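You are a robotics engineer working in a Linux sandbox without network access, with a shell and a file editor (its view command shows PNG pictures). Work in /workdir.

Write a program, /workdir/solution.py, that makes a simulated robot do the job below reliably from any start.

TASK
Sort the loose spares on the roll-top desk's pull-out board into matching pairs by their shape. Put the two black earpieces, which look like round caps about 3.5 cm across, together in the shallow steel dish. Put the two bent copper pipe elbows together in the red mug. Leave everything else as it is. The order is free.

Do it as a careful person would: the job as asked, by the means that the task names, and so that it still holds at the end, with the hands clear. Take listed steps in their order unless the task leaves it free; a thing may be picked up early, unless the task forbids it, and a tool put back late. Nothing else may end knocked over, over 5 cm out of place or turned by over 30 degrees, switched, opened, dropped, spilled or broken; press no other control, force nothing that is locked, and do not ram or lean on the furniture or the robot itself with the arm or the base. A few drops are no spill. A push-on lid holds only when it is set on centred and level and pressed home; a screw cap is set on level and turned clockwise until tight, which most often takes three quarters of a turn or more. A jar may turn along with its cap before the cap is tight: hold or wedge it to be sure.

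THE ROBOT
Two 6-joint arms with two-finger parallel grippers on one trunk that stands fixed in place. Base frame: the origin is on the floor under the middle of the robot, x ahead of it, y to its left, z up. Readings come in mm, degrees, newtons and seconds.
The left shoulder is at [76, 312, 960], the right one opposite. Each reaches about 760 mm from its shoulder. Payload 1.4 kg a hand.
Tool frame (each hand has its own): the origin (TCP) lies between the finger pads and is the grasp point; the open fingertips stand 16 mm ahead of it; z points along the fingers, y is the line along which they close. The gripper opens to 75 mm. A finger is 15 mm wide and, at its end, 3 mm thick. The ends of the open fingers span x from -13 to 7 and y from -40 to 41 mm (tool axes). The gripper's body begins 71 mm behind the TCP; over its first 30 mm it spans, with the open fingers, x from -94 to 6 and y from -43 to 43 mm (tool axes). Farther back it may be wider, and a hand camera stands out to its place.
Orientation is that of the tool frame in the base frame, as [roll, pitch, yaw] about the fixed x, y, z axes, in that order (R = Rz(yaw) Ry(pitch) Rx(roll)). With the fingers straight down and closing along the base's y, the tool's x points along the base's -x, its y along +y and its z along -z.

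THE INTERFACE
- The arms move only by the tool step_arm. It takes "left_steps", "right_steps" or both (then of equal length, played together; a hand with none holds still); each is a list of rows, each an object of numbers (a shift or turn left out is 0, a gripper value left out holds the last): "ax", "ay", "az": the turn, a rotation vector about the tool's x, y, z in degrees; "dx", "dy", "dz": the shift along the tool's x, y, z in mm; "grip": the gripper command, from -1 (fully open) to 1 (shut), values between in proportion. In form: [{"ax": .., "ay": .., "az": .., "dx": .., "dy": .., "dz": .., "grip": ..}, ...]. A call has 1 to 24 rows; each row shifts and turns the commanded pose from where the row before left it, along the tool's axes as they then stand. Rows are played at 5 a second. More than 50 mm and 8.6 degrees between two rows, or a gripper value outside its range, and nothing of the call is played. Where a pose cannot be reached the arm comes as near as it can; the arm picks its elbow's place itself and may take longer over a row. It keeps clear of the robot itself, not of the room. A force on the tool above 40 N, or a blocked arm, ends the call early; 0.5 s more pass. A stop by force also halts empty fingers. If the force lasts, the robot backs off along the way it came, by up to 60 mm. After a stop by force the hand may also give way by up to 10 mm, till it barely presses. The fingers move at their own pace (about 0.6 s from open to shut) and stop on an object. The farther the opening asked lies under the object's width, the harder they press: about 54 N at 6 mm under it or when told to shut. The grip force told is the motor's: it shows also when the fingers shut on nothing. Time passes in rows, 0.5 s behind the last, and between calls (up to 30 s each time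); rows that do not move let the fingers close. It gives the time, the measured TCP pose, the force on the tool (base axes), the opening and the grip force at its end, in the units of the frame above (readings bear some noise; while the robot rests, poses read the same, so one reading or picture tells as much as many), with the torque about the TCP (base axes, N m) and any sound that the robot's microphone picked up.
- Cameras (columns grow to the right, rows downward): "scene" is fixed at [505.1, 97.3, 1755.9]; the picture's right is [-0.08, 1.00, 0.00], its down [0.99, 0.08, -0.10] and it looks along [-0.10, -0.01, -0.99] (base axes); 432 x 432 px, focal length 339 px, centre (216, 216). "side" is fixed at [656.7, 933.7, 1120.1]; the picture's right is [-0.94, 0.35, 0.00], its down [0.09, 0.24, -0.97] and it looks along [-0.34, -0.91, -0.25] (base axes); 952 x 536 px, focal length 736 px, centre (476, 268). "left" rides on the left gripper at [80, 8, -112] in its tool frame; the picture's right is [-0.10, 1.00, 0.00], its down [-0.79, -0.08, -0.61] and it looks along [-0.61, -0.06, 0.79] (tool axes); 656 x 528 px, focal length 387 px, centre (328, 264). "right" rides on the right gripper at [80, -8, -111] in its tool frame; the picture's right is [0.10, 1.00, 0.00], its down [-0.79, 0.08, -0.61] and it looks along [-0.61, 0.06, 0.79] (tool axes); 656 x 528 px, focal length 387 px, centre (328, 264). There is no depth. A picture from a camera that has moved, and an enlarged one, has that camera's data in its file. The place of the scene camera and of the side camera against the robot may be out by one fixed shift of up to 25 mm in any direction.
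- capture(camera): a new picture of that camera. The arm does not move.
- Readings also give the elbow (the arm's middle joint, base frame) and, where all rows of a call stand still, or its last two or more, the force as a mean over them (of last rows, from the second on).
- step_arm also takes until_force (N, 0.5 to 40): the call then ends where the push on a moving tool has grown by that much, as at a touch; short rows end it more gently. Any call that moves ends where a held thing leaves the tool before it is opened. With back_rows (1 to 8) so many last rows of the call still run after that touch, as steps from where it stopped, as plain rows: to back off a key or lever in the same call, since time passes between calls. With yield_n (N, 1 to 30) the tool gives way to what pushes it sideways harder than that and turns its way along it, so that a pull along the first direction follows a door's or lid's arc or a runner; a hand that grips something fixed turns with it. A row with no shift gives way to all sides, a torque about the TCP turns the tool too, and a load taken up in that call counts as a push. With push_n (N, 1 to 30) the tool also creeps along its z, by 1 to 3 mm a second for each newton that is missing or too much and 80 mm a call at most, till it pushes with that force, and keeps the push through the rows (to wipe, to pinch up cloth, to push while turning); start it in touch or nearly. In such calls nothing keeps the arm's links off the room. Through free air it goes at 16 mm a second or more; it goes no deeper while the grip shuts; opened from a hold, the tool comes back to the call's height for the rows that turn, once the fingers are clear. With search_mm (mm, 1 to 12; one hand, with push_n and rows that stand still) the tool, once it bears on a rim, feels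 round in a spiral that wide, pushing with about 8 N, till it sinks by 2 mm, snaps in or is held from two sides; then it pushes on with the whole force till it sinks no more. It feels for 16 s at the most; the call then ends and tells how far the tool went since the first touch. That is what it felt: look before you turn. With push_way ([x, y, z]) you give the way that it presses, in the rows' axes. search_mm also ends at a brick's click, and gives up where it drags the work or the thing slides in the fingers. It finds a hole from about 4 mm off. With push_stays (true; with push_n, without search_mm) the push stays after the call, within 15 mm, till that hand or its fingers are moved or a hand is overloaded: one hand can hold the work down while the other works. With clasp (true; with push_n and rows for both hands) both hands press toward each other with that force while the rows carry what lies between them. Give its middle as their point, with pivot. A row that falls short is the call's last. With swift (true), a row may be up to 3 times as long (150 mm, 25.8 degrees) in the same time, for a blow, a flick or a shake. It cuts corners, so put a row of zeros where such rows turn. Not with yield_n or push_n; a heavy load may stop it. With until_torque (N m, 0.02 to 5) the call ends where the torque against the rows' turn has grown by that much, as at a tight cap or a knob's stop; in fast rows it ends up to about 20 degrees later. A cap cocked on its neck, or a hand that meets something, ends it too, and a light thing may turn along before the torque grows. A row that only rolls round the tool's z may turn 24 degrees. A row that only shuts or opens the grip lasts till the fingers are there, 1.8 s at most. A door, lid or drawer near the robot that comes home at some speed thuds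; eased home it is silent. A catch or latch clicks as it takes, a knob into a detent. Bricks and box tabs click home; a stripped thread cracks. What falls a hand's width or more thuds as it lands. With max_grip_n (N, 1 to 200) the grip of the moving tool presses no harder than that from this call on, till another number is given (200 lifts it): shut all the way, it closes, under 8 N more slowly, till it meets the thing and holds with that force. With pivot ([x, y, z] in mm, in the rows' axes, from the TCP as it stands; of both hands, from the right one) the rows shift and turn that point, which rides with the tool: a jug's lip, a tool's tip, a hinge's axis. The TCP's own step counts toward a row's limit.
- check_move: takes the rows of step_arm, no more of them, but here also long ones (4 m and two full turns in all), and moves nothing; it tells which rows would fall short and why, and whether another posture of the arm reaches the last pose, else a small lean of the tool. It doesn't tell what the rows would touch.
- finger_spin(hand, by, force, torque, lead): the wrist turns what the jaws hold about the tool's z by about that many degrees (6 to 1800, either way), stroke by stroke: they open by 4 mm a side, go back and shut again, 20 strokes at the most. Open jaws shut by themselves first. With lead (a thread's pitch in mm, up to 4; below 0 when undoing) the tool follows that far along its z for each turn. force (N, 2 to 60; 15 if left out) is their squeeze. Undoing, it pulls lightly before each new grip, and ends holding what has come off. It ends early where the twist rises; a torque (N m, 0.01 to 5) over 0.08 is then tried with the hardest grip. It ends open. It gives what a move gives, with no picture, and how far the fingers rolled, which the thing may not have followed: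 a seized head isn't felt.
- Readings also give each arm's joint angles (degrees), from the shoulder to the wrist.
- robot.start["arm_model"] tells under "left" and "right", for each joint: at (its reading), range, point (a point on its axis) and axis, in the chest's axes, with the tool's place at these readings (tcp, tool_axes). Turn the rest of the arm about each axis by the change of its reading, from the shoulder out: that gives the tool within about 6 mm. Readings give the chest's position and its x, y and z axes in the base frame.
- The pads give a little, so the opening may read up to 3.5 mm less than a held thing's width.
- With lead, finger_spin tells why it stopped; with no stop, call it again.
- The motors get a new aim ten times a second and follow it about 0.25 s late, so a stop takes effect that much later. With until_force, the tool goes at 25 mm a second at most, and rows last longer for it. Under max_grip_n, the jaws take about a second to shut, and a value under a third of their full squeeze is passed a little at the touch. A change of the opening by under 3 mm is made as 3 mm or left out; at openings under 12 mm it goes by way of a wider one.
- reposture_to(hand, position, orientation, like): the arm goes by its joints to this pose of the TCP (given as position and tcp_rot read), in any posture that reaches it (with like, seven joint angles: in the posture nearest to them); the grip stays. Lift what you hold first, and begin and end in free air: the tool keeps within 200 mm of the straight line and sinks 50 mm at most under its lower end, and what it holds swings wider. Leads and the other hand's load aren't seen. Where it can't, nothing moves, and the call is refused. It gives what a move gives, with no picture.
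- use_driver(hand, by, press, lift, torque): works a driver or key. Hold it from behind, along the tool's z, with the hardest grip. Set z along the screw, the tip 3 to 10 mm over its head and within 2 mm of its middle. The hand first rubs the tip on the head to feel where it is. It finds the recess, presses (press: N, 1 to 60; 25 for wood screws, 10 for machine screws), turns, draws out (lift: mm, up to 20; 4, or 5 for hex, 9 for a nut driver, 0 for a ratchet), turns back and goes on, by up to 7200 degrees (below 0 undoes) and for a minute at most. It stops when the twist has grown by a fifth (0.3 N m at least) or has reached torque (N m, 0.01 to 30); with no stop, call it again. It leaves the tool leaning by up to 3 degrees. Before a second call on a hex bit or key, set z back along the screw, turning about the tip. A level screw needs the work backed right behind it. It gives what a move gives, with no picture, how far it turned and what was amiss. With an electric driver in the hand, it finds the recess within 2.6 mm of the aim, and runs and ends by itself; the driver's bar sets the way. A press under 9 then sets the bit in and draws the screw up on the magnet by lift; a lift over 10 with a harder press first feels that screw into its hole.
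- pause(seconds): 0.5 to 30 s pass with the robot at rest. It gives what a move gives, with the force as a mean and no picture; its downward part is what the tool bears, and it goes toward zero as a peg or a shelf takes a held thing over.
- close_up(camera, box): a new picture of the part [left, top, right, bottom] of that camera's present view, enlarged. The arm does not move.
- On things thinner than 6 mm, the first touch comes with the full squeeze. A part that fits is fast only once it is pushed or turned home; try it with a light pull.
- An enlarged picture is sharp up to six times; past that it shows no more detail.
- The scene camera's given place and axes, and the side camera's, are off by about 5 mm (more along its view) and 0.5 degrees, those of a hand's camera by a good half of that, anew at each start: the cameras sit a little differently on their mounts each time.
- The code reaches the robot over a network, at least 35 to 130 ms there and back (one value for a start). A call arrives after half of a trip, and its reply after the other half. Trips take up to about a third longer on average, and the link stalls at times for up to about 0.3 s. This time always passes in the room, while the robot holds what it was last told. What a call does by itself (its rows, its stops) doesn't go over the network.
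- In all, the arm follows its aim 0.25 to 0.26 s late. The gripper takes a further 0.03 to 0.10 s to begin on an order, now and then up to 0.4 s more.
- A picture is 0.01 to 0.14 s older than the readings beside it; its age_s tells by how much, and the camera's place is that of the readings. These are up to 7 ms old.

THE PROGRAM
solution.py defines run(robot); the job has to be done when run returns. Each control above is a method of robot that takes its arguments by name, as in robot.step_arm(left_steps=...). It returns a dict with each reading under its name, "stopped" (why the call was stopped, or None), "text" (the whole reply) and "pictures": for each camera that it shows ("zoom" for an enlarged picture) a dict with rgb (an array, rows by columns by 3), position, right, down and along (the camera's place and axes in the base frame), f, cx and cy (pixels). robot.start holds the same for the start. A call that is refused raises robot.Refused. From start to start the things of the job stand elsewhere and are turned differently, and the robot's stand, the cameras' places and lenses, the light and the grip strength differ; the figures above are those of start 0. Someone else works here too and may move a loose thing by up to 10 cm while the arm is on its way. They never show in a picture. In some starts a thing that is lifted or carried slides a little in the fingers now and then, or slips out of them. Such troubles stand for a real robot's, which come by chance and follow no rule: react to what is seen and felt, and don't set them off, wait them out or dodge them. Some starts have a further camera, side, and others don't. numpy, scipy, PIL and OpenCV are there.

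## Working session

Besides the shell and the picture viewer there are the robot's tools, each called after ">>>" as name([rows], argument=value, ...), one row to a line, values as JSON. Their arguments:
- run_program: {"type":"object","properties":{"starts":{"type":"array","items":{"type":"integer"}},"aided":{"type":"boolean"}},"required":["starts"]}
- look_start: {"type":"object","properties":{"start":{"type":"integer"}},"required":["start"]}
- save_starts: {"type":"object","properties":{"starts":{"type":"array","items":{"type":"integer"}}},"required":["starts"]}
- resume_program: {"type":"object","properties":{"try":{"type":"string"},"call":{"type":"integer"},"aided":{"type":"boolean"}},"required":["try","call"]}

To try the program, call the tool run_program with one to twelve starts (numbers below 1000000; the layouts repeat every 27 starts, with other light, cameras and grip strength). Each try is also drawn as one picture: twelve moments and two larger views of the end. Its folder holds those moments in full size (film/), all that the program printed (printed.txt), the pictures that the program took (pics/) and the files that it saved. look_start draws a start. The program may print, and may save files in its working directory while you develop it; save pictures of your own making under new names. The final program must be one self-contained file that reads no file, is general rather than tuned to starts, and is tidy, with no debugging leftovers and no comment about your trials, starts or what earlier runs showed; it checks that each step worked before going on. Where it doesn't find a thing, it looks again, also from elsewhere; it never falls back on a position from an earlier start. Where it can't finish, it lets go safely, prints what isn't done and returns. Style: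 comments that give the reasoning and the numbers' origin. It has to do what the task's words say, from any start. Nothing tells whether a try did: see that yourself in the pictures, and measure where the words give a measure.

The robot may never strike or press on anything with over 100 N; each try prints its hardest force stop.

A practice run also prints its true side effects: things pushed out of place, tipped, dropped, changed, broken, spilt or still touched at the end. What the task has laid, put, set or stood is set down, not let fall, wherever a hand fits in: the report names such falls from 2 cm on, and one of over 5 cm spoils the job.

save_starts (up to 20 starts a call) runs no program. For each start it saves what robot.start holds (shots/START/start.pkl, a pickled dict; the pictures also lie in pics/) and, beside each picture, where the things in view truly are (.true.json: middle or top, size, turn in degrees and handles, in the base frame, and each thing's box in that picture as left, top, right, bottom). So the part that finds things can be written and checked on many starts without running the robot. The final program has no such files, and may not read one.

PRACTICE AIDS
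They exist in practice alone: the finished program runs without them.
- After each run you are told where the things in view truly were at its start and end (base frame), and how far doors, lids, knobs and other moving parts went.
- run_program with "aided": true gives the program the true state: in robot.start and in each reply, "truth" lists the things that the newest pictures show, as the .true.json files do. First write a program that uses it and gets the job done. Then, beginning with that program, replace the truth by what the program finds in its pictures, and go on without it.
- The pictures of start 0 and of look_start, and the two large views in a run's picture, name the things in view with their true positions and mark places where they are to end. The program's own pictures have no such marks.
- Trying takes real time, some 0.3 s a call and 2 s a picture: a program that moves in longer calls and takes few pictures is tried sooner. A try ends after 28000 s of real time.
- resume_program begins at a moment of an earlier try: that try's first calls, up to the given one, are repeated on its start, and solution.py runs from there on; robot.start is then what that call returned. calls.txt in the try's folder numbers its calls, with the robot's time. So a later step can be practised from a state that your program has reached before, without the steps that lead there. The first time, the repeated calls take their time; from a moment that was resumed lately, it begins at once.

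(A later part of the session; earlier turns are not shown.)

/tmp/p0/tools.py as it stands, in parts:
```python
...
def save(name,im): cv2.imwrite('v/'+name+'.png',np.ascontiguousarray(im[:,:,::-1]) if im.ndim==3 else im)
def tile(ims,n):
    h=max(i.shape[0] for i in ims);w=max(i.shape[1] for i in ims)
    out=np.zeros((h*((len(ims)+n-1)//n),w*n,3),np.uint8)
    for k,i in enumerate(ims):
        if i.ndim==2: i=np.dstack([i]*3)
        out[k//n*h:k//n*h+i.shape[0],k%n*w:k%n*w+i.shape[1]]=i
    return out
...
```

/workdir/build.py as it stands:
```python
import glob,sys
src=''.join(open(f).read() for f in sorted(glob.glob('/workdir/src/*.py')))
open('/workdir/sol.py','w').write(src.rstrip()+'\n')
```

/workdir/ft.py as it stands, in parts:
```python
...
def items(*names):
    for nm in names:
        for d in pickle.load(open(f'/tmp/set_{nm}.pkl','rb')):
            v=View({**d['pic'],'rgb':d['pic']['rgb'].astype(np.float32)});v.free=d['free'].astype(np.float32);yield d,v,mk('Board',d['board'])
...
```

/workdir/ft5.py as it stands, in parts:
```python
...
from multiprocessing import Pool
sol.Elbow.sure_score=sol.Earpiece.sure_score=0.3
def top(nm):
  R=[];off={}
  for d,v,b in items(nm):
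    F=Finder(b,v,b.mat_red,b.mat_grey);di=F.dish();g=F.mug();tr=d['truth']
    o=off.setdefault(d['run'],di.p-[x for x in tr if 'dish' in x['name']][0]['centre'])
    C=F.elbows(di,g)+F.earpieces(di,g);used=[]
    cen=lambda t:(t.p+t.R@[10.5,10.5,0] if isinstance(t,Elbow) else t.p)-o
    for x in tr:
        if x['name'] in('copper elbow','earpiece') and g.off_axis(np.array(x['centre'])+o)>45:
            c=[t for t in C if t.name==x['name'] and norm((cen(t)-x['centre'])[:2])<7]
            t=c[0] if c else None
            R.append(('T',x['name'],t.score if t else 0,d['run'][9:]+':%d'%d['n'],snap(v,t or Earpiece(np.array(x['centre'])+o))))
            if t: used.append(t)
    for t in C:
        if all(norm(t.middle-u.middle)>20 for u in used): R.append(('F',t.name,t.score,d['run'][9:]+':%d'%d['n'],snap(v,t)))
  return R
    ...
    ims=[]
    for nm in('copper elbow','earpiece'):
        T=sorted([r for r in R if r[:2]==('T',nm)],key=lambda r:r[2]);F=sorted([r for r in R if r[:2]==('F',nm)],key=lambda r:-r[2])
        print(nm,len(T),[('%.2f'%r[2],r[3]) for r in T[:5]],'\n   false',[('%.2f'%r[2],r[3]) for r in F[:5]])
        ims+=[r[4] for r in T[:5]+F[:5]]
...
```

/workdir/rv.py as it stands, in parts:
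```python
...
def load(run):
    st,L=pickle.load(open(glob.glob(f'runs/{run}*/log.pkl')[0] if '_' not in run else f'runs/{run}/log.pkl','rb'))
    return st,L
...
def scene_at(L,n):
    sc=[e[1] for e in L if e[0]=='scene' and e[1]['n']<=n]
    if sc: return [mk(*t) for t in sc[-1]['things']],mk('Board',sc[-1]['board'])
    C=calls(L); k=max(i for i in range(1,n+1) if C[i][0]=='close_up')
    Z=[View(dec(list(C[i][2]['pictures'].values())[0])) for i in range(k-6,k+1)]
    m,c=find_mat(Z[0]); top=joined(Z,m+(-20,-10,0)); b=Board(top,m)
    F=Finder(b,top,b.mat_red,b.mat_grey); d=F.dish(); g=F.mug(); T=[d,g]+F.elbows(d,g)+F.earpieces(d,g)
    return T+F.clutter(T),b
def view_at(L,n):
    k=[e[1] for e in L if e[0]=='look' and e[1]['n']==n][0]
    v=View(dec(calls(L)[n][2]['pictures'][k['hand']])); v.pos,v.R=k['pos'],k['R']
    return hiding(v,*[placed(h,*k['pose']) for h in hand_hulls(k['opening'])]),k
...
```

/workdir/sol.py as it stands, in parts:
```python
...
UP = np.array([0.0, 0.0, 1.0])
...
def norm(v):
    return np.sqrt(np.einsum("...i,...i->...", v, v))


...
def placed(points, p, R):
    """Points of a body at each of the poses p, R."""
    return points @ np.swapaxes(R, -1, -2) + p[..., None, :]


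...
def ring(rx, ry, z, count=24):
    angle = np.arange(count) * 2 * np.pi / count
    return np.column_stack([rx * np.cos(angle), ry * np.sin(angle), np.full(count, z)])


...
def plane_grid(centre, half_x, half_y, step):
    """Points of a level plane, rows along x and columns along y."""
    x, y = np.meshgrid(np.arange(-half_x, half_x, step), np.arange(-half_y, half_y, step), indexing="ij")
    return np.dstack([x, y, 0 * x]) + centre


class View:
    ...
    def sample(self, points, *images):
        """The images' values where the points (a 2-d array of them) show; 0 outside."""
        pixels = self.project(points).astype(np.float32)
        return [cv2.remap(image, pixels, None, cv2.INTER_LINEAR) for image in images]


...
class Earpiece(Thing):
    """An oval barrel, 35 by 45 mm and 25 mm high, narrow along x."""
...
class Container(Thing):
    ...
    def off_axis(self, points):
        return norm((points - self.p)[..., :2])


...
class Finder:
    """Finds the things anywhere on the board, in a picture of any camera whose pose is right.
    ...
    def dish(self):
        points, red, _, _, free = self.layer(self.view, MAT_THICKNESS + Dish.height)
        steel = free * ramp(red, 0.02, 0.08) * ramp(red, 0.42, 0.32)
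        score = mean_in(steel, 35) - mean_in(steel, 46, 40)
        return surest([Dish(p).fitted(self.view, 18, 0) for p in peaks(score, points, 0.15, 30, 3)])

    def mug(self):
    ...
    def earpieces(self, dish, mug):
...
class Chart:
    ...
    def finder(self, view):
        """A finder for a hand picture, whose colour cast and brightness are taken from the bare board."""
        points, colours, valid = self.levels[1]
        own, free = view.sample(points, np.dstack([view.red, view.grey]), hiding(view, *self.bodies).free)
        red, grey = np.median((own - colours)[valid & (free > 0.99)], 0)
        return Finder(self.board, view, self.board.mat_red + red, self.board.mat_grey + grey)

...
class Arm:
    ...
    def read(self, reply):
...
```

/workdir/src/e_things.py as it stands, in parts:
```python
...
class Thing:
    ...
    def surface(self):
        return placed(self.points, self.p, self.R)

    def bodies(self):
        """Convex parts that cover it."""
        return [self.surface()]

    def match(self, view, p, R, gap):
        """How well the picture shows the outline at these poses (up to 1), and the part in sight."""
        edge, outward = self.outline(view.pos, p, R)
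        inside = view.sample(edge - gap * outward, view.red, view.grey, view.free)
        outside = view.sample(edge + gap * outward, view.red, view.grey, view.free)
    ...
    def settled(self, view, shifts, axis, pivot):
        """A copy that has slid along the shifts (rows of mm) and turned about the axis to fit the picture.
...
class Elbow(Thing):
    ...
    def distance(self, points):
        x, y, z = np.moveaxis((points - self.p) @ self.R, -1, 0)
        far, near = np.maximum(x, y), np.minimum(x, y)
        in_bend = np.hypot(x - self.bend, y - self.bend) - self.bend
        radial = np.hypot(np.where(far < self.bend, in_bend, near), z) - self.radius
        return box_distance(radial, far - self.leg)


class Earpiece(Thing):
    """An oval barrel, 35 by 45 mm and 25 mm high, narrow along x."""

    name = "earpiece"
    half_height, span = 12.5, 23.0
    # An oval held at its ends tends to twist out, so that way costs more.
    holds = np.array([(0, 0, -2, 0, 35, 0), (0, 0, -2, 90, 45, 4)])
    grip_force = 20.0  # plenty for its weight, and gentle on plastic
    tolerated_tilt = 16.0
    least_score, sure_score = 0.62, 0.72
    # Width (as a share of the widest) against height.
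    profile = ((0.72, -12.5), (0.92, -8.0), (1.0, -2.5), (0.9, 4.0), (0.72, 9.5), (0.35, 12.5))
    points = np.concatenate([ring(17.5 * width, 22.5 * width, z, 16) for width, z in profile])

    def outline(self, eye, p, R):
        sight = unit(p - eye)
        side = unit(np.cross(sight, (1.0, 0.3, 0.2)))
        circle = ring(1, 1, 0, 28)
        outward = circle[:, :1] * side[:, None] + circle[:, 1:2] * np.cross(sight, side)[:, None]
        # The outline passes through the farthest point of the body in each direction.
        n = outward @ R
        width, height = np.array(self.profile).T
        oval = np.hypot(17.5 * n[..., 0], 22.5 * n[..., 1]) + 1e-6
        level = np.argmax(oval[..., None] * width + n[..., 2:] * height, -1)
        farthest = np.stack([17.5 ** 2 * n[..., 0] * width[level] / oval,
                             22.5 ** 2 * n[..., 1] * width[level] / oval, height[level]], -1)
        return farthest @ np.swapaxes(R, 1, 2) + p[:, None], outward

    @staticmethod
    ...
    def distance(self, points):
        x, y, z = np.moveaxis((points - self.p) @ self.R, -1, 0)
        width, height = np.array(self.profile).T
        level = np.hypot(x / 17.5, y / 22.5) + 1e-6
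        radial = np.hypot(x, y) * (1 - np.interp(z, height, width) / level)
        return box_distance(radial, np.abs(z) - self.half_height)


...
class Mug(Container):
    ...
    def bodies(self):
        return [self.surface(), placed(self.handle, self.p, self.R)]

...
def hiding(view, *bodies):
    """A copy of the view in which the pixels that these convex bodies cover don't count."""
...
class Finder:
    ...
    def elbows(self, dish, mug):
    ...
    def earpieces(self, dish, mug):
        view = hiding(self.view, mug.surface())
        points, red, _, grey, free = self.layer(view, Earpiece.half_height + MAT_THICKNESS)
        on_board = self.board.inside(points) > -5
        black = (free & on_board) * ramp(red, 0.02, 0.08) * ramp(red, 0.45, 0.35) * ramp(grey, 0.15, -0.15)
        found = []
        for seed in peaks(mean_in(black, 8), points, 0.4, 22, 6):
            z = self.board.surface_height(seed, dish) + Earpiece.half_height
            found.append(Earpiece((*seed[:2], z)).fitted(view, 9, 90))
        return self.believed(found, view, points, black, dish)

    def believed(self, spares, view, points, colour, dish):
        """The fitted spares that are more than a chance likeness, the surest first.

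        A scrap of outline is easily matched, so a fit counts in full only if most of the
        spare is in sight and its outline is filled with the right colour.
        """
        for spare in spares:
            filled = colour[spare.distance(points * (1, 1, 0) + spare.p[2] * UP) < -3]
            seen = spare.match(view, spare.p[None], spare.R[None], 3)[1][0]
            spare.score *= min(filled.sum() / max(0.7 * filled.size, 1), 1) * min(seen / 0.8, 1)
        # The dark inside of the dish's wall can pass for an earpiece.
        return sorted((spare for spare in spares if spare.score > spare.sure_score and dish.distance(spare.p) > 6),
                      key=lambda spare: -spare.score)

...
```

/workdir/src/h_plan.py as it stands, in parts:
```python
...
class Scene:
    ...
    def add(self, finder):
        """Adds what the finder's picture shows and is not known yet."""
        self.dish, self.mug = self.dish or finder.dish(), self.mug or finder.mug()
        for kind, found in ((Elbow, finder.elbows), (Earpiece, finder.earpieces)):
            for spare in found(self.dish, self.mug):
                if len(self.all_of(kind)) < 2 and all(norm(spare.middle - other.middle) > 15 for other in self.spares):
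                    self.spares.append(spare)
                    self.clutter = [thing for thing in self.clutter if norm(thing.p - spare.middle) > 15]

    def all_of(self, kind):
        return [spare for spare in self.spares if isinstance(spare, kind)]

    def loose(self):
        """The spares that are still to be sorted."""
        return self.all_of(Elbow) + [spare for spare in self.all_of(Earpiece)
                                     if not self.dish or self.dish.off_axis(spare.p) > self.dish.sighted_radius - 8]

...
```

View /workdir/v/a.png

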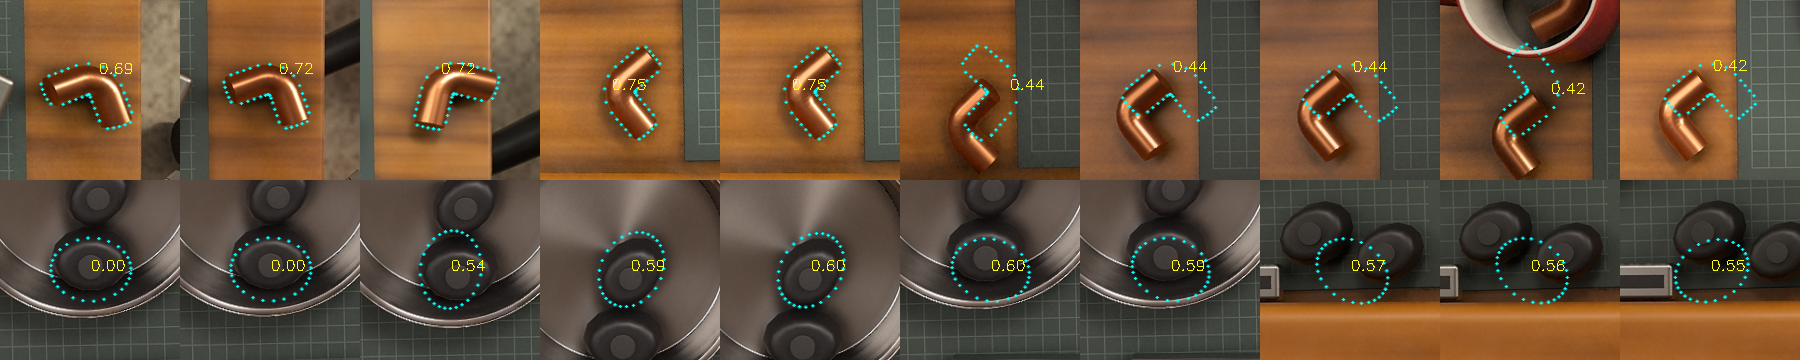

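```bash
cd /workdir && cat > ft6.py <<'E'
from ft import *
from tops import crop
ims=[];seen=set();off={}
for d,v,b in items('011','012'):
    if d['n']>12 and not (d['run'].endswith('20') and d['n']==177): continue
    F=Finder(b,v,b.mat_red,b.mat_grey);di=F.dish();g=F.mug()
    for t in F.earpieces(di,g)[:2] or [Earpiece(di.p-(0,0,16))]:
        P=plane_grid(t.p+(0,0,12.5),30,30,0.25);im,=v.sample(P,v.rgb);ims.append(np.clip(im*2.2,0,255).astype(np.uint8))
        pr=[v.sample(placed(ring(r,r,12.5),t.p[None],t.R[None]),v.grey)[0].mean() for r in range(0,24,1)]
        print(d['run'][9:],' '.join('%3.0f'%(100*(x-pr[0])) for x in pr))
save('a',tile(ims[:32],8))
E
python3 ft6.py
```

```text
7   0  -1  -1  -2  -2  -2  -1 -23 -47 -44 -41 -41 -40 -33 -25 -26 -29 -37 -46 -49 -52 -55 -55 -57
7   0  -1  -1  -2  -3  -4 -11 -36 -41 -39 -38 -38 -32 -24 -22 -26 -32 -40 -45 -48 -47 -46 -46 -39
9   0   0   0   0   0   1  -2 -25 -35 -32 -29 -26 -24 -25 -28 -34 -41 -49 -56 -58 -57 -53 -48 -44
9   0   0   1   0  -1  -2 -14 -30 -31 -29 -26 -22 -22 -23 -26 -32 -40 -47 -49 -49 -40 -37 -33 -28
0   0   0   0   0   0   1  -0 -20 -32 -28 -25 -22 -21 -25 -33 -38 -51 -59 -63 -61 -46 -37 -28 -21
0   0  -0  -0  -1  -1  -2 -12 -31 -29 -26 -26 -25 -26 -27 -32 -41 -49 -58 -61 -58 -47 -35 -23 -18
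1   0  -1  -1  -0  -0  -1  -2 -24 -31 -28 -26 -23 -21 -24 -30 -39 -48 -53 -59 -59 -51 -39 -34 -34
1   0   0   0  -0  -1  -2 -14 -27 -28 -26 -25 -24 -24 -23 -26 -33 -40 -50 -54 -54 -45 -36 -32 -24
10   0  -0   0  -0   0   1  -0 -22 -39 -37 -35 -33 -31 -26 -24 -27 -31 -38 -47 -51 -54 -54 -55 -47
10   0   2   3   3   2   1  -7 -30 -34 -32 -31 -31 -25 -19 -20 -24 -31 -41 -47 -47 -46 -44 -37 -26
2   0  -0  -2  -3  -4  -6 -19 -31 -34 -33 -34 -35 -26 -17 -17 -24 -34 -42 -46 -47 -46 -41 -36 -29
2   0  -1  -1  -2  -2  -2  -4 -26 -36 -32 -30 -30 -27 -25 -25 -31 -39 -48 -54 -55 -56 -55 -50 -46
20   0   0  -0  -0  -0  -0   0 -22 -44 -41 -39 -37 -35 -30 -25 -27 -31 -38 -42 -45 -48 -48 -49 -46
20   0   0   1   1   0   0  -7 -32 -37 -35 -33 -32 -29 -23 -23 -28 -36 -41 -43 -46 -46 -47 -41 -30
20   0  -6 -20 -29 -32 -34 -33 -31 -27 -23 -20 -17 -14 -12 -12 -11  -8  -7  -8  -9  -8  -8 -11 -13
24   0  -1  -1  -1  -1  -1 -11 -24 -25 -22 -20 -21 -22 -27 -37 -44 -49 -53 -56 -53 -51 -47 -39 -31
24   0  -1  -1  -2  -3  -8 -20 -24 -24 -23 -25 -28 -32 -35 -40 -47 -54 -57 -56 -51 -45 -40 -36 -31
26   0  -0  -1  -0  -0  -1 -10 -22 -24 -21 -20 -20 -21 -25 -30 -36 -47 -54 -58 -54 -43 -33 -29 -27
26   0  -0  -1  -1  -2  -4 -15 -26 -24 -21 -19 -18 -22 -30 -35 -41 -47 -52 -48 -38 -36 -33 -28 -25
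3   0   0  -0  -0  -1  -1 -12 -22 -23 -19 -16 -16 -18 -25 -35 -42 -45 -48 -52 -51 -49 -47 -44 -37
3   0   0  -0  -1  -2  -5 -19 -25 -22 -18 -18 -20 -25 -34 -45 -51 -55 -55 -52 -48 -48 -44 -39 -39
4   0   1   2   2   1  -1 -14 -22 -17 -14 -13 -15 -21 -34 -44 -50 -55 -54 -53 -43 -33 -26 -21 -17
4   0   1   1   1   0  -3 -15 -18 -19 -17 -18 -21 -24 -28 -35 -43 -51 -60 -67 -63 -53 -40 -26 -16
5   0  -2   1   1   1  -2 -18 -23 -25 -23 -22 -22 -24 -25 -28 -38 -45 -52 -58 -54 -44 -33 -28 -21
5   0  -1  -1  -2  -2  -3  -4 -26 -32 -28 -25 -21 -21 -26 -36 -41 -53 -66 -73 -67 -52 -42 -34 -29
6   0   0  -0  -0  -1  -4 -15 -19 -20 -19 -18 -20 -23 -28 -35 -42 -51 -64 -68 -60 -49 -37 -25 -17
6   0  -0  -1  -1  -9 -18 -18 -17 -17 -20 -24 -30 -32 -32 -34 -40 -49 -54 -55 -49 -37 -25 -17 -15
8   0   0  -0  -1  -1  -3 -15 -31 -33 -31 -33 -33 -23 -13 -13 -21 -29 -39 -40 -42 -43 -40 -33 -29
8   0  -1  -1  -1  -2  -1  -3 -28 -39 -35 -33 -34 -31 -24 -23 -30 -39 -47 -54 -60 -61 -61 -56 -51
```

View /workdir/v/a.png

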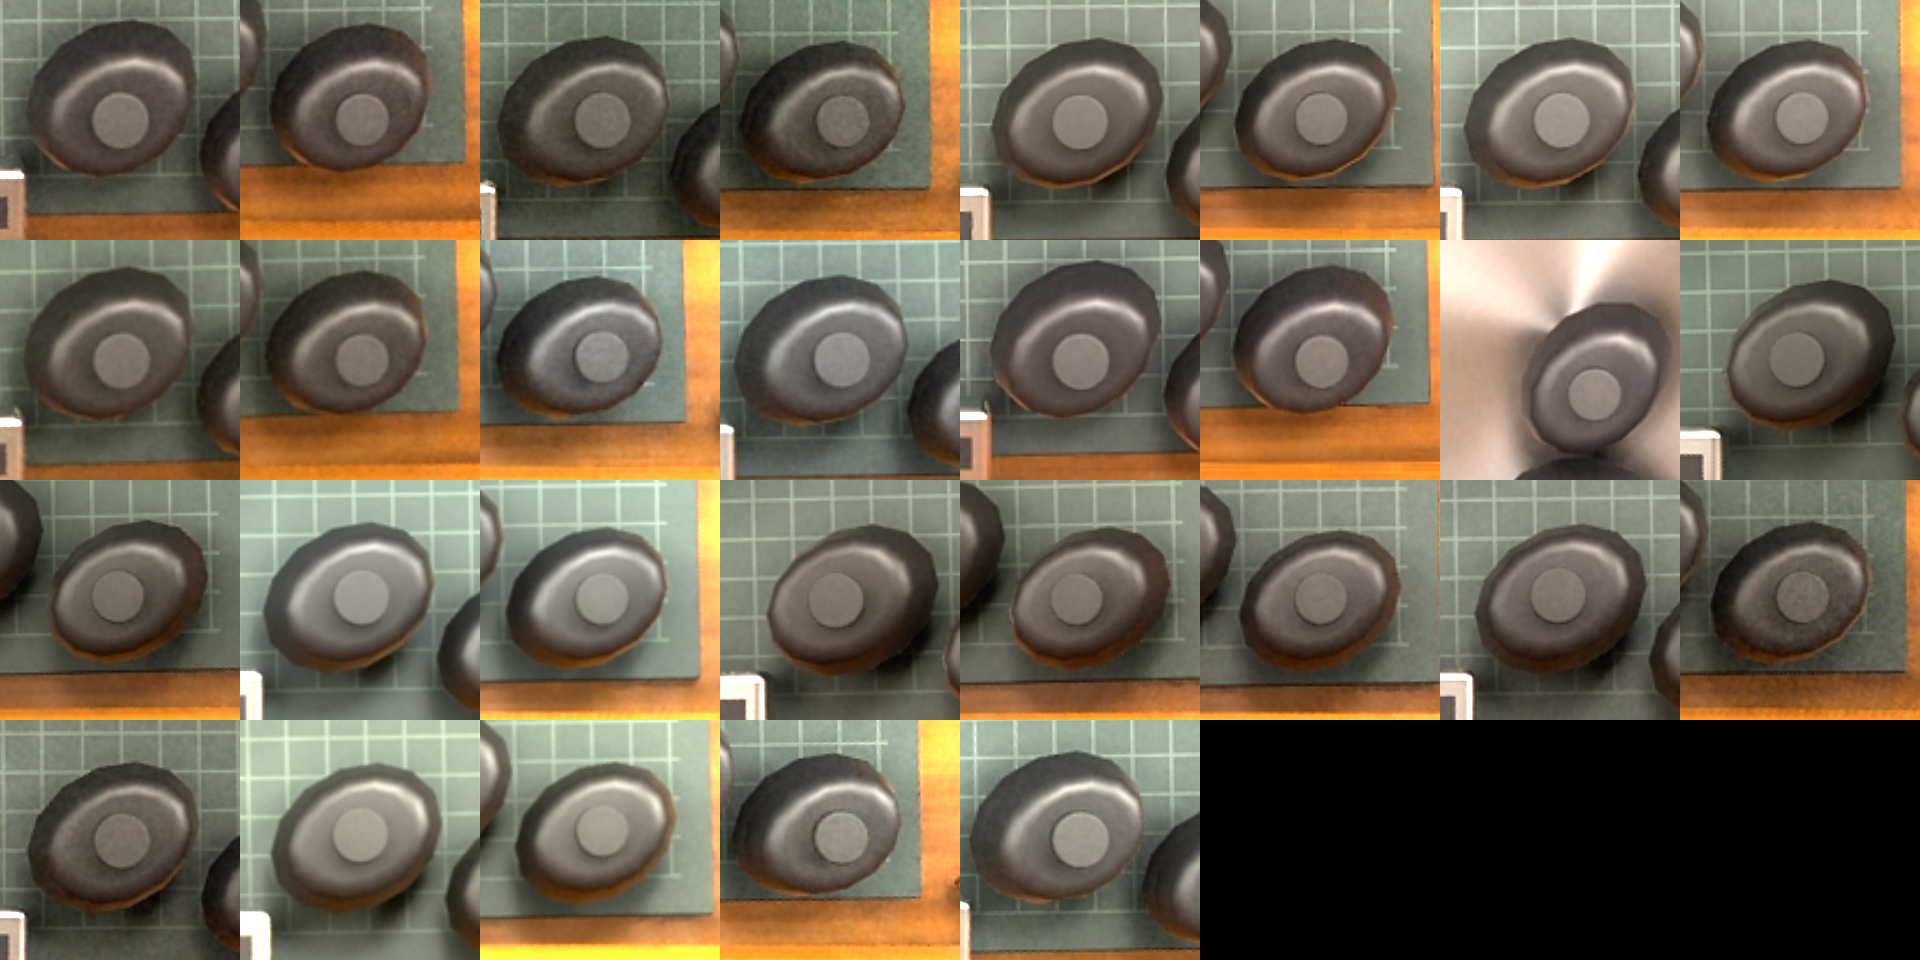

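```bash
cd /workdir && python3 - <<'E'
from ft import *
for d,v,b in items('012'):
    if d['n']<12 or d['run'].endswith('20'):
        print(d['run'][9:],d['n'],[ {k:x[k] for k in x if k not in('name','box')} for x in d['truth'] if x['name']=='earpiece'])
E
```

```text
0 10 [{'centre': [646.0, 170.0, 750.0], 'size': [34.0, 44.0, 24.0], 'yaw': -150.0, 'tilt': 0, 'foot_top_z': [738.0, 762.0]}, {'centre': [635.0, 127.0, 751.0], 'size': [36.0, 46.0, 25.0], 'yaw': -150.0, 'tilt': 0, 'foot_top_z': [738.0, 763.0]}]
1 10 [{'centre': [597.0, 220.0, 750.0], 'size': [34.0, 44.0, 24.0], 'yaw': -150.0, 'tilt': 0, 'foot_top_z': [738.0, 762.0]}, {'centre': [585.0, 177.0, 751.0], 'size': [36.0, 46.0, 25.0], 'yaw': -150.0, 'tilt': 0, 'foot_top_z': [738.0, 763.0]}]
10 10 [{'centre': [697.0, 220.0, 750.0], 'size': [34.0, 44.0, 24.0], 'yaw': -150.0, 'tilt': 0, 'foot_top_z': [738.0, 762.0]}, {'centre': [685.0, 177.0, 751.0], 'size': [36.0, 46.0, 25.0], 'yaw': -150.0, 'tilt': 0, 'foot_top_z': [738.0, 763.0]}]
2 10 [{'centre': [647.0, 170.0, 750.0], 'size': [34.0, 44.0, 24.0], 'yaw': -150.0, 'tilt': 0, 'foot_top_z': [738.0, 762.0]}, {'centre': [635.0, 127.0, 751.0], 'size': [36.0, 46.0, 25.0], 'yaw': -150.0, 'tilt': 0, 'foot_top_z': [738.0, 763.0]}]
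20 10 [{'centre': [696.0, 120.0, 750.0], 'size': [34.0, 44.0, 24.0], 'yaw': -150.0, 'tilt': 0, 'foot_top_z': [738.0, 762.0]}, {'centre': [685.0, 77.0, 751.0], 'size': [36.0, 46.0, 25.0], 'yaw': -150.0, 'tilt': 0, 'foot_top_z': [738.0, 763.0]}]
20 26 [{'centre': [696.0, 120.0, 750.0], 'size': [34.0, 44.0, 24.0], 'yaw': -150.0, 'tilt': 0, 'foot_top_z': [738.0, 762.0]}, {'centre': [685.0, 77.0, 751.0], 'size': [36.0, 46.0, 25.0], 'yaw': -150.0, 'tilt': 0, 'foot_top_z': [738.0, 763.0]}]
20 54 [{'centre': [697.0, 120.0, 750.0], 'size': [34.0, 44.0, 24.0], 'yaw': -150.0, 'tilt': 0, 'foot_top_z': [738.0, 762.0]}, {'centre': [685.0, 77.0, 751.0], 'size': [36.0, 46.0, 25.0], 'yaw': -150.0, 'tilt': 0, 'foot_top_z': [738.0, 763.0]}]
20 70 [{'centre': [697.0, 120.0, 750.0], 'size': [34.0, 44.0, 24.0], 'yaw': -150.0, 'tilt': 0, 'foot_top_z': [738.0, 762.0]}, {'centre': [685.0, 77.0, 751.0], 'size': [36.0, 46.0, 25.0], 'yaw': -150.0, 'tilt': 0, 'foot_top_z': [738.0, 763.0]}]
20 103 [{'centre': [697.0, 120.0, 750.0], 'size': [34.0, 44.0, 24.0], 'yaw': -150.0, 'tilt': 0, 'foot_top_z': [738.0, 762.0]}, {'centre': [685.0, 77.0, 751.0], 'size': [36.0, 46.0, 25.0], 'yaw': -150.0, 'tilt': 0, 'foot_top_z': [738.0, 763.0]}]
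20 141 [{'centre': [697.0, 120.0, 750.0], 'size': [34.0, 44.0, 24.0], 'yaw': -150.0, 'tilt': 0, 'foot_top_z': [738.0, 762.0]}, {'centre': [605.0, -19.0, 765.0], 'size': [36.0, 46.0, 25.0], 'yaw': -112.0, 'tilt': 0, 'foot_top_z': [752.0, 777.0]}]
20 177 [{'centre': [596.0, -9.0, 764.0], 'size': [34.0, 44.0, 24.0], 'yaw': -136.0, 'tilt': 0, 'foot_top_z': [752.0, 776.0]}, {'centre': [634.0, -13.0, 765.0], 'size': [36.0, 46.0, 25.0], 'yaw': -180.0, 'tilt': 0, 'foot_top_z': [752.0, 777.0]}]
20 208 [{'centre': [596.0, -9.0, 764.0], 'size': [34.0, 44.0, 24.0], 'yaw': -136.0, 'tilt': 0, 'foot_top_z': [752.0, 776.0]}, {'centre': [634.0, -13.0, 765.0], 'size': [36.0, 46.0, 25.0], 'yaw': -179.0, 'tilt': 0, 'foot_top_z': [752.0, 777.0]}]
20 242 [{'centre': [597.0, -9.0, 764.0], 'size': [34.0, 44.0, 24.0], 'yaw': -136.0, 'tilt': 0, 'foot_top_z': [752.0, 776.0]}, {'centre': [635.0, -13.0, 765.0], 'size': [36.0, 46.0, 25.0], 'yaw': -179.0, 'tilt': 0, 'foot_top_z': [752.0, 777.0]}]
24 10 [{'centre': [646.0, 170.0, 750.0], 'size': [34.0, 44.0, 24.0], 'yaw': -150.0, 'tilt': 0, 'foot_top_z': [738.0, 762.0]}, {'centre': [635.0, 127.0, 751.0], 'size': [36.0, 46.0, 25.0], 'yaw': -150.0, 'tilt': 0, 'foot_top_z': [738.0, 763.0]}]
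26 10 [{'centre': [746.0, 170.0, 750.0], 'size': [34.0, 44.0, 24.0], 'yaw': -150.0, 'tilt': 0, 'foot_top_z': [738.0, 762.0]}, {'centre': [735.0, 127.0, 751.0], 'size': [36.0, 46.0, 25.0], 'yaw': -150.0, 'tilt': 0, 'foot_top_z': [738.0, 763.0]}]
3 10 [{'centre': [696.0, 120.0, 750.0], 'size': [34.0, 44.0, 24.0], 'yaw': -150.0, 'tilt': 0, 'foot_top_z': [738.0, 762.0]}, {'centre': [685.0, 77.0, 751.0], 'size': [36.0, 46.0, 25.0], 'yaw': -150.0, 'tilt': 0, 'foot_top_z': [738.0, 763.0]}]
4 10 [{'centre': [646.0, 120.0, 750.0], 'size': [34.0, 44.0, 24.0], 'yaw': -150.0, 'tilt': 0, 'foot_top_z': [738.0, 762.0]}, {'centre': [635.0, 77.0, 751.0], 'size': [36.0, 46.0, 25.0], 'yaw': -150.0, 'tilt': 0, 'foot_top_z': [738.0, 763.0]}]
5 10 [{'centre': [597.0, 220.0, 750.0], 'size': [34.0, 44.0, 24.0], 'yaw': -150.0, 'tilt': 0, 'foot_top_z': [738.0, 762.0]}, {'centre': [585.0, 177.0, 751.0], 'size': [36.0, 46.0, 25.0], 'yaw': -150.0, 'tilt': 0, 'foot_top_z': [738.0, 763.0]}]
6 10 [{'centre': [647.0, 170.0, 750.0], 'size': [34.0, 44.0, 24.0], 'yaw': -150.0, 'tilt': 0, 'foot_top_z': [738.0, 762.0]}, {'centre': [635.0, 127.0, 751.0], 'size': [36.0, 46.0, 25.0], 'yaw': -150.0, 'tilt': 0, 'foot_top_z': [738.0, 763.0]}]
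8 10 [{'centre': [647.0, 220.0, 750.0], 'size': [34.0, 44.0, 24.0], 'yaw': -150.0, 'tilt': 0, 'foot_top_z': [738.0, 762.0]}, {'centre': [635.0, 177.0, 751.0], 'size': [36.0, 46.0, 25.0], 'yaw': -150.0, 'tilt': 0, 'foot_top_z': [738.0, 763.0]}]
```

```bash
cd /workdir && python3 - <<'E'
s=open('src/e_things.py').read()
s=s.replace('''        return farthest @ np.swapaxes(R, 1, 2) + p[:, None], outward
''','''        # The button is lighter than the body around it, so its edge counts with the sides swapped.
        button = ring(1, 1, 0, 12)
        inward = placed(-button, 0 * p, R) * ((sight * R[..., 2]).sum(-1) < -0.3)[:, None, None]
        return (np.concatenate([placed(farthest, p, R), placed(6.5 * button + self.half_height * UP, p, R)], 1),
                np.concatenate([outward, inward], 1))
''').replace('''"""An oval barrel, 35 by 45 mm and 25 mm high, narrow along x."""''','''"""An oval barrel, 35 by 45 mm and 25 mm high, narrow along x, with a 13 mm button on top."""''')
open('src/e_things.py','w').write(s)
E
python3 build.py; python3 ft5.py 011 012; cat rv.py | head -50
```

```text
copper elbow 48 [('0.69', '8:10'), ('0.72', '1:10'), ('0.72', '26:10'), ('0.75', '8:10'), ('0.75', '8:42')] 
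   false [('0.44', '7:48'), ('0.44', '4:45'), ('0.44', '4:10'), ('0.42', '5:56'), ('0.42', '1:10')]
earpiece 178 [('0.00', '20:208'), ('0.00', '20:242'), ('0.56', '20:177'), ('0.62', '20:177'), ('0.62', '20:242')] 
   false [('0.51', '5:43'), ('0.50', '4:45'), ('0.49', '3:46'), ('0.48', '3:10'), ('0.48', '4:83')]
"""python3 rv.py RUN call call ... : hand pictures with the model drawn in"""
from tools import *
import sol as S,sys
from sol import *
def load(run):
    st,L=pickle.load(open(glob.glob(f'runs/{run}*/log.pkl')[0] if '_' not in run else f'runs/{run}/log.pkl','rb'))
    return st,L
def dec(p): return {**p,'rgb':cv2.imdecode(p['rgb'],1)}
def calls(L): return [None]+[e for e in L if e[2] is not None]
def mk(name,d):
    c=getattr(S,name);t=c.__new__(c);t.__dict__.update(d);return t
def scene_at(L,n):
    sc=[e[1] for e in L if e[0]=='scene' and e[1]['n']<=n]
    if sc: return [mk(*t) for t in sc[-1]['things']],mk('Board',sc[-1]['board'])
    C=calls(L); k=max(i for i in range(1,n+1) if C[i][0]=='close_up')
    Z=[View(dec(list(C[i][2]['pictures'].values())[0])) for i in range(k-6,k+1)]
    m,c=find_mat(Z[0]); top=joined(Z,m+(-20,-10,0)); b=Board(top,m)
    F=Finder(b,top,b.mat_red,b.mat_grey); d=F.dish(); g=F.mug(); T=[d,g]+F.elbows(d,g)+F.earpieces(d,g)
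    return T+F.clutter(T),b
def view_at(L,n):
    k=[e[1] for e in L if e[0]=='look' and e[1]['n']==n][0]
    v=View(dec(calls(L)[n][2]['pictures'][k['hand']])); v.pos,v.R=k['pos'],k['R']
    return hiding(v,*[placed(h,*k['pose']) for h in hand_hulls(k['opening'])]),k
def dots(im,v,P,c=(0,255,255)):
    for u in v.project(P):
        if np.all(np.abs(u)<3000): cv2.circle(im,(int(round(u[0]*8)),int(round(u[1]*8))),9,c,-1,cv2.LINE_AA,3)
def drawn(L,n):
    v,k=view_at(L,n); im=(255*(v.rgb/255.)**0.8).astype(np.uint8).copy(); T,b=scene_at(L,n); p,R=k['pose']
    for t in T:
        if isinstance(t,Clutter): dots(im,v,t.surface(),(255,0,255))
        else: dots(im,v,t.outline(v.pos,t.p[None],t.R[None])[0][0])
    dots(im,v,Fingers(p,R,k['opening']).outline(None,p[None],R[None])[0][0],(255,255,0))
    if k['load']:
        t=(Elbow if 'elbow' in k['load'][0] else Earpiece)(p+R@k['load'][1]);t.R=R@k['load'][2]
        dots(im,v,t.outline(v.pos,t.p[None],t.R[None])[0][0],(0,255,0))
    cv2.putText(im,str(n),(5,25),0,0.9,(255,255,0),2)
    return im[:470,30:630]
if __name__=='__main__':
    st,L=load(sys.argv[1]); save('a',tile([drawn(L,int(n)) for n in sys.argv[2:]],3))
```

```bash
cd /workdir && sed -i 's/found.append(Earpiece((\*seed\[:2\], z)).fitted(view, 9, 90))/found.append(Earpiece((*seed[:2], z)).fitted(view, 15, 90))/' src/e_things.py && python3 build.py && sed -i 's/for r in T\[:5\]\],/for r in T[:10]],np.percentile([r[2] for r in T],[10,50]).round(2).tolist(),/' ft5.py && python3 ft5.py 011 012
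```

```text
copper elbow 48 [('0.69', '8:10'), ('0.72', '1:10'), ('0.72', '26:10'), ('0.75', '8:10'), ('0.75', '8:42'), ('0.75', '20:26'), ('0.76', '10:10'), ('0.76', '20:10'), ('0.77', '10:42'), ('0.77', '5:10')] [0.75, 0.82] 
   false [('0.44', '7:48'), ('0.44', '4:45'), ('0.44', '4:10'), ('0.42', '5:56'), ('0.42', '1:10')]
earpiece 178 [('0.56', '20:242'), ('0.56', '20:177'), ('0.59', '20:208'), ('0.62', '20:177'), ('0.62', '20:242'), ('0.63', '20:208'), ('0.64', '26:147'), ('0.66', '3:120'), ('0.66', '6:247'), ('0.69', '3:153')] [0.72, 0.82] 
   false [('0.48', '5:43'), ('0.48', '3:46'), ('0.47', '5:43'), ('0.47', '2:86'), ('0.47', '5:56')]
```

View /workdir/v/a.png

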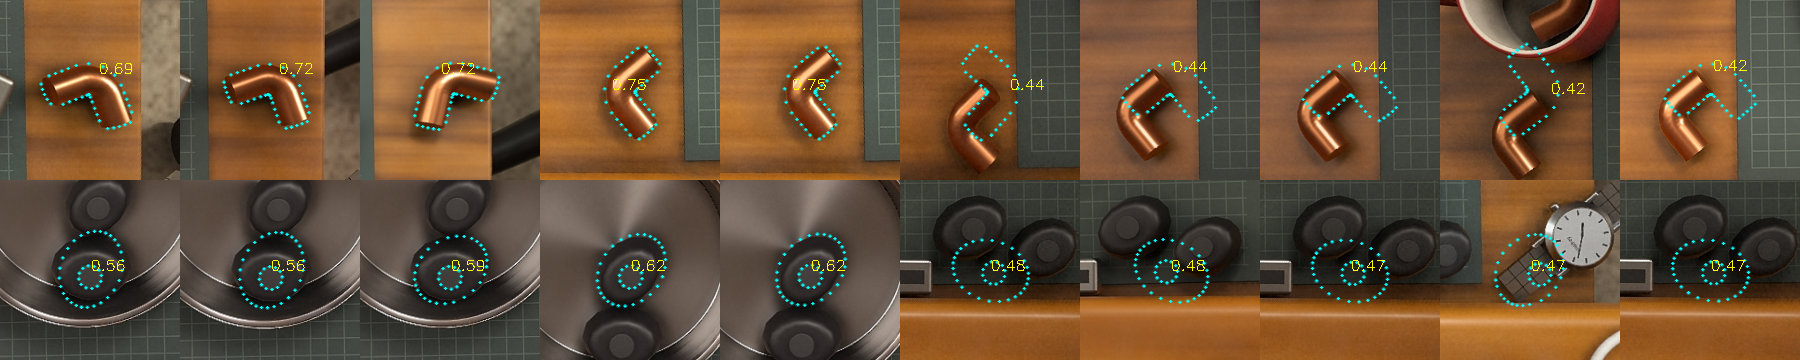

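```bash
cd /workdir && python3 - <<'E'
s=open('ft5.py').read()
s=s.replace("R.append(('T',x['name'],","R.append(('T',x['name']+'*'*int(di.off_axis(np.array(x['centre'])+o)<70),").replace("R.append(('F',t.name,","R.append(('F',t.name+'*'*int(di.off_axis(t.p)<70),").replace("in('copper elbow','earpiece'):\n        T","in('copper elbow','earpiece','earpiece*'):\n        T").replace("sure_score=0.3","sure_score=0.15")
open('ft5.py','w').write(s)
E
python3 ft5.py 011 012
```

```text
copper elbow 48 [('0.69', '8:10'), ('0.72', '1:10'), ('0.72', '26:10'), ('0.75', '8:10'), ('0.75', '8:42'), ('0.75', '20:26'), ('0.76', '10:10'), ('0.76', '20:10'), ('0.77', '10:42'), ('0.77', '5:10')] [0.75, 0.82] 
   false [('0.44', '7:48'), ('0.44', '4:45'), ('0.44', '4:10'), ('0.42', '5:56'), ('0.42', '1:10')]
earpiece 113 [('0.72', '6:172'), ('0.76', '3:83'), ('0.76', '3:10'), ('0.78', '6:44'), ('0.78', '6:213'), ('0.78', '3:46'), ('0.78', '6:119'), ('0.78', '6:81'), ('0.78', '6:119'), ('0.78', '6:10')] [0.79, 0.87] 
   false [('0.48', '5:43'), ('0.48', '3:46'), ('0.47', '5:43'), ('0.47', '2:86'), ('0.47', '5:56')]
earpiece* 65 [('0.56', '20:242'), ('0.56', '20:177'), ('0.59', '20:208'), ('0.62', '20:177'), ('0.62', '20:242'), ('0.63', '20:208'), ('0.64', '26:147'), ('0.66', '3:120'), ('0.66', '6:247'), ('0.69', '3:153')] [0.65, 0.77] 
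   false [('0.42', '0:153'), ('0.39', '0:120'), ('0.36', '0:153'), ('0.31', '0:153'), ('0.31', '20:141')]
```

View /workdir/v/a.png

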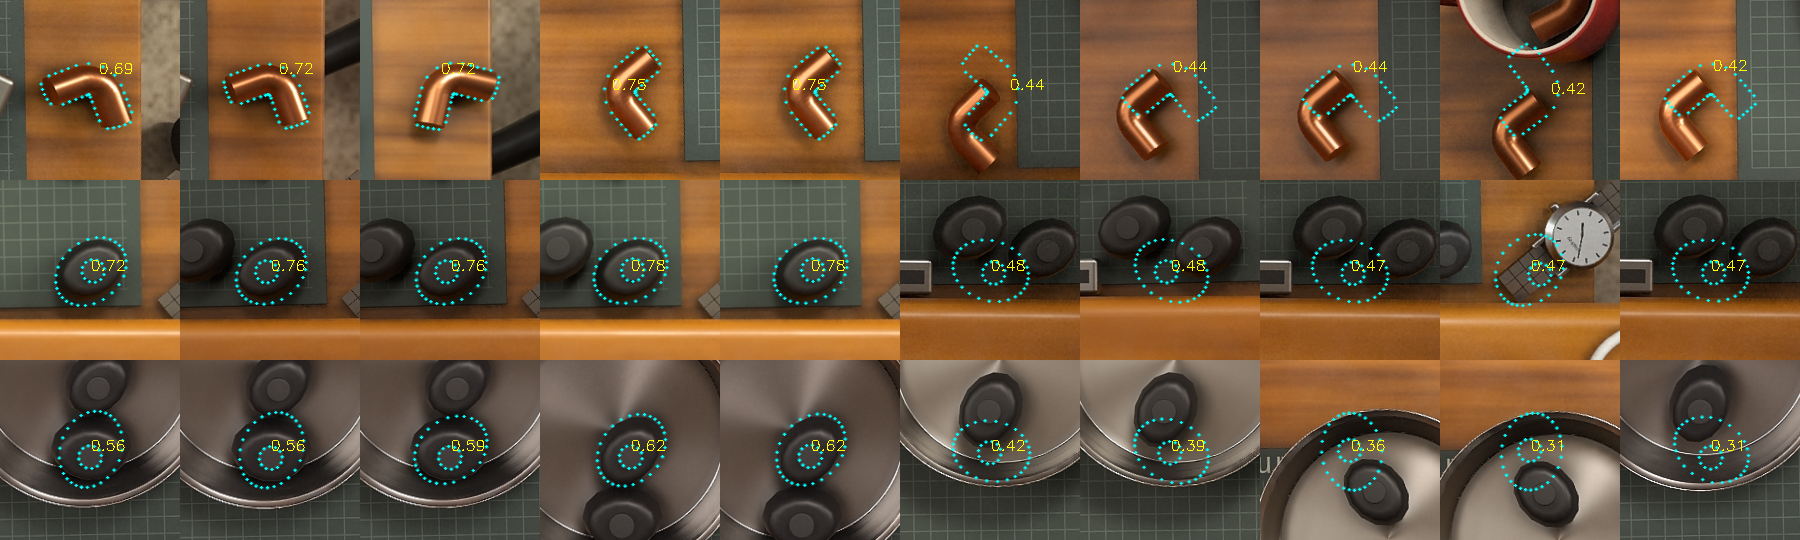

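```bash
cd /workdir && python3 - <<'E'
s=open('src/e_things.py').read()
s=s.replace("least_score, sure_score = 0.62, 0.72","least_score, sure_score = 0.52, 0.6")
s=s.replace('''min(seen / 0.8, 1)
''','''min(seen / 0.8, 1)
            if isinstance(spare, Earpiece) and dish.off_axis(spare.p) < dish.sighted_radius:
                spare.score += 0.16  # black on steel differs in brightness only, and scores that much less
''')
open('src/e_things.py','w').write(s)
s=open('src/h_plan.py').read()
old=s[s.index('        for kind, found in ((Elbow'):s.index('    def all_of')]
new='''        if not (self.dish and self.mug):
            return  # their shadows and colours could pass for spares
        for spare in finder.elbows(self.dish, self.mug) + finder.earpieces(self.dish, self.mug):
            if len(self.all_of(type(spare))) < 2 and not any(spare.overlaps(other) for other in self.spares):
                self.spares.append(spare)
                self.clutter = [thing for thing in self.clutter if norm(thing.p - spare.middle) > 15]

'''
s=s.replace(old,new)
s=s.replace("if not self.dish or self.dish.off_axis(spare.p)","if self.dish.off_axis(spare.p)")
open('src/h_plan.py','w').write(s)
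s=open('src/e_things.py').read()
s=s.replace('''    def bodies(self):
        """Convex parts that cover it."""
        return [self.surface()]
''','''    def bodies(self):
        """Convex parts that cover it."""
        return [self.surface()]

    def overlaps(self, other):
        """Things can't lie 6 mm deep in each other: such a pair is two fits to one thing."""
        return other.distance(self.surface()).min() < -6 or norm(self.middle - other.middle) < 15
''')
open('src/e_things.py','w').write(s)
E
python3 build.py
cat > ck.py <<'E'
from rv import *
import re
R=[]
for d in sorted(glob.glob('runs/012_*'))+sorted(glob.glob('runs/011_*')):
    run=d[5:];st,L=load(run);N=open(d+'/notes.txt').read().splitlines();out=[]
    for l in N:
        m=re.match(r'\[(\d+)\] check earpiece (\S+)',l)
        if m and int(m[1])<260:
            n=int(m[1]);v,k=view_at(L,n);T,b=scene_at(L,n);t=min([t for t in T if isinstance(t,Earpiece)],key=lambda t:norm((t.p-k['pose'][0])[:2]))
            v=hiding(v,*[x for c in T if isinstance(c,Container) and norm(c.p-v.pos)<norm(t.p-v.pos) for x in c.bodies()])
            f=t.settled(v,np.diag(t.leeway),4*UP,t.middle);out.append('%s>%.2f'%(m[2],f.score))
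    print(run,' '.join(out))
E
python3 ck.py
```

```text
012_start0 0.86>0.67 0.93>0.70 0.95>0.95 0.97>0.97
012_start1 0.80>0.70 0.79>0.65 0.96>0.92 0.96>0.96
012_start10 0.88>0.69 0.90>0.69 0.94>0.91 0.97>0.96
012_start2 0.27>0.22 0.76>0.66 0.84>0.75 0.94>0.94 0.93>0.91
012_start20 0.90>0.86 0.91>0.91 0.95>0.95 0.98>0.98
012_start24 0.70>0.55 0.85>0.61 0.91>0.90 0.95>0.95
012_start26 0.92>0.77 0.92>0.92 0.94>0.92 0.94>0.94
012_start3 0.88>0.80 0.89>0.90 0.95>0.92 0.93>0.93
012_start4 0.66>0.65 0.83>0.71 0.94>0.91 0.94>0.93
012_start5 0.82>0.71 0.89>0.70 0.96>0.92 0.98>0.97
012_start6 0.30>0.89 0.82>0.70 0.89>0.72 0.95>0.91 0.97>0.96
012_start8 0.84>0.66 0.89>0.63 0.93>0.90 0.96>0.94
011_start7 0.87>0.69 0.91>0.72 0.92>0.92 0.97>0.96
011_start9 0.86>0.82 0.92>0.70 0.95>0.92 0.97>0.96
```

```bash
cd /workdir && sed -i 's/.sum(-1) < -0.3)\[:, None, None\]/.sum(-1) < -0.93)[:, None, None]/' src/e_things.py && python3 build.py && python3 ck.py && python3 rv.py 012_start24 $(grep "check earpiece" runs/012_start24/notes.txt | head -3 | sed 's/\[\([0-9]*\)\].*/\1/') && python3 - <<'E'
import cv2
a=cv2.imread('/workdir/v/a.png');cv2.imwrite('/workdir/v/b.png',a)
E
python3 ft5.py 011 012
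```

```text
012_start0 0.86>0.86 0.93>0.90 0.95>0.95 0.97>0.97
012_start1 0.80>0.80 0.79>0.79 0.96>0.96 0.96>0.96
012_start10 0.88>0.88 0.90>0.89 0.94>0.94 0.97>0.96
012_start2 0.27>0.27 0.76>0.76 0.84>0.84 0.94>0.94 0.93>0.91
012_start20 0.90>0.90 0.91>0.91 0.95>0.95 0.98>0.98
012_start24 0.70>0.70 0.85>0.80 0.91>0.91 0.95>0.95
012_start26 0.92>0.92 0.92>0.92 0.94>0.94 0.94>0.94
012_start3 0.88>0.82 0.89>0.90 0.95>0.95 0.93>0.93
012_start4 0.66>0.66 0.83>0.85 0.94>0.94 0.94>0.93
012_start5 0.82>0.82 0.89>0.86 0.96>0.96 0.98>0.97
012_start6 0.30>0.90 0.82>0.82 0.89>0.81 0.95>0.95 0.97>0.96
012_start8 0.84>0.84 0.89>0.85 0.93>0.93 0.96>0.94
011_start7 0.87>0.87 0.91>0.90 0.92>0.92 0.97>0.96
011_start9 0.86>0.81 0.92>0.92 0.95>0.95 0.97>0.96
copper elbow 48 [('0.69', '8:10'), ('0.72', '1:10'), ('0.72', '26:10'), ('0.75', '8:10'), ('0.75', '8:42'), ('0.75', '20:26'), ('0.76', '10:10'), ('0.76', '20:10'), ('0.77', '10:42'), ('0.77', '5:10')] [0.75, 0.82] 
   false [('0.44', '7:48'), ('0.44', '4:45'), ('0.44', '4:10'), ('0.42', '5:56'), ('0.42', '1:10')]
earpiece 113 [('0.72', '6:172'), ('0.76', '3:83'), ('0.76', '3:10'), ('0.78', '6:44'), ('0.78', '6:213'), ('0.78', '3:46'), ('0.78', '6:119'), ('0.78', '6:81'), ('0.78', '6:119'), ('0.78', '6:10')] [0.79, 0.87] 
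   false [('0.49', '3:153'), ('0.48', '5:43'), ('0.48', '3:46'), ('0.47', '5:43'), ('0.47', '5:56')]
earpiece* 65 [('0.72', '20:242'), ('0.72', '20:177'), ('0.75', '20:208'), ('0.78', '20:177'), ('0.78', '20:242'), ('0.79', '20:208'), ('0.80', '26:147'), ('0.82', '3:120'), ('0.82', '6:247'), ('0.85', '3:153')] [0.81, 0.93] 
   false [('0.58', '0:153'), ('0.55', '0:120'), ('0.52', '0:153'), ('0.47', '0:153'), ('0.47', '20:141')]
```

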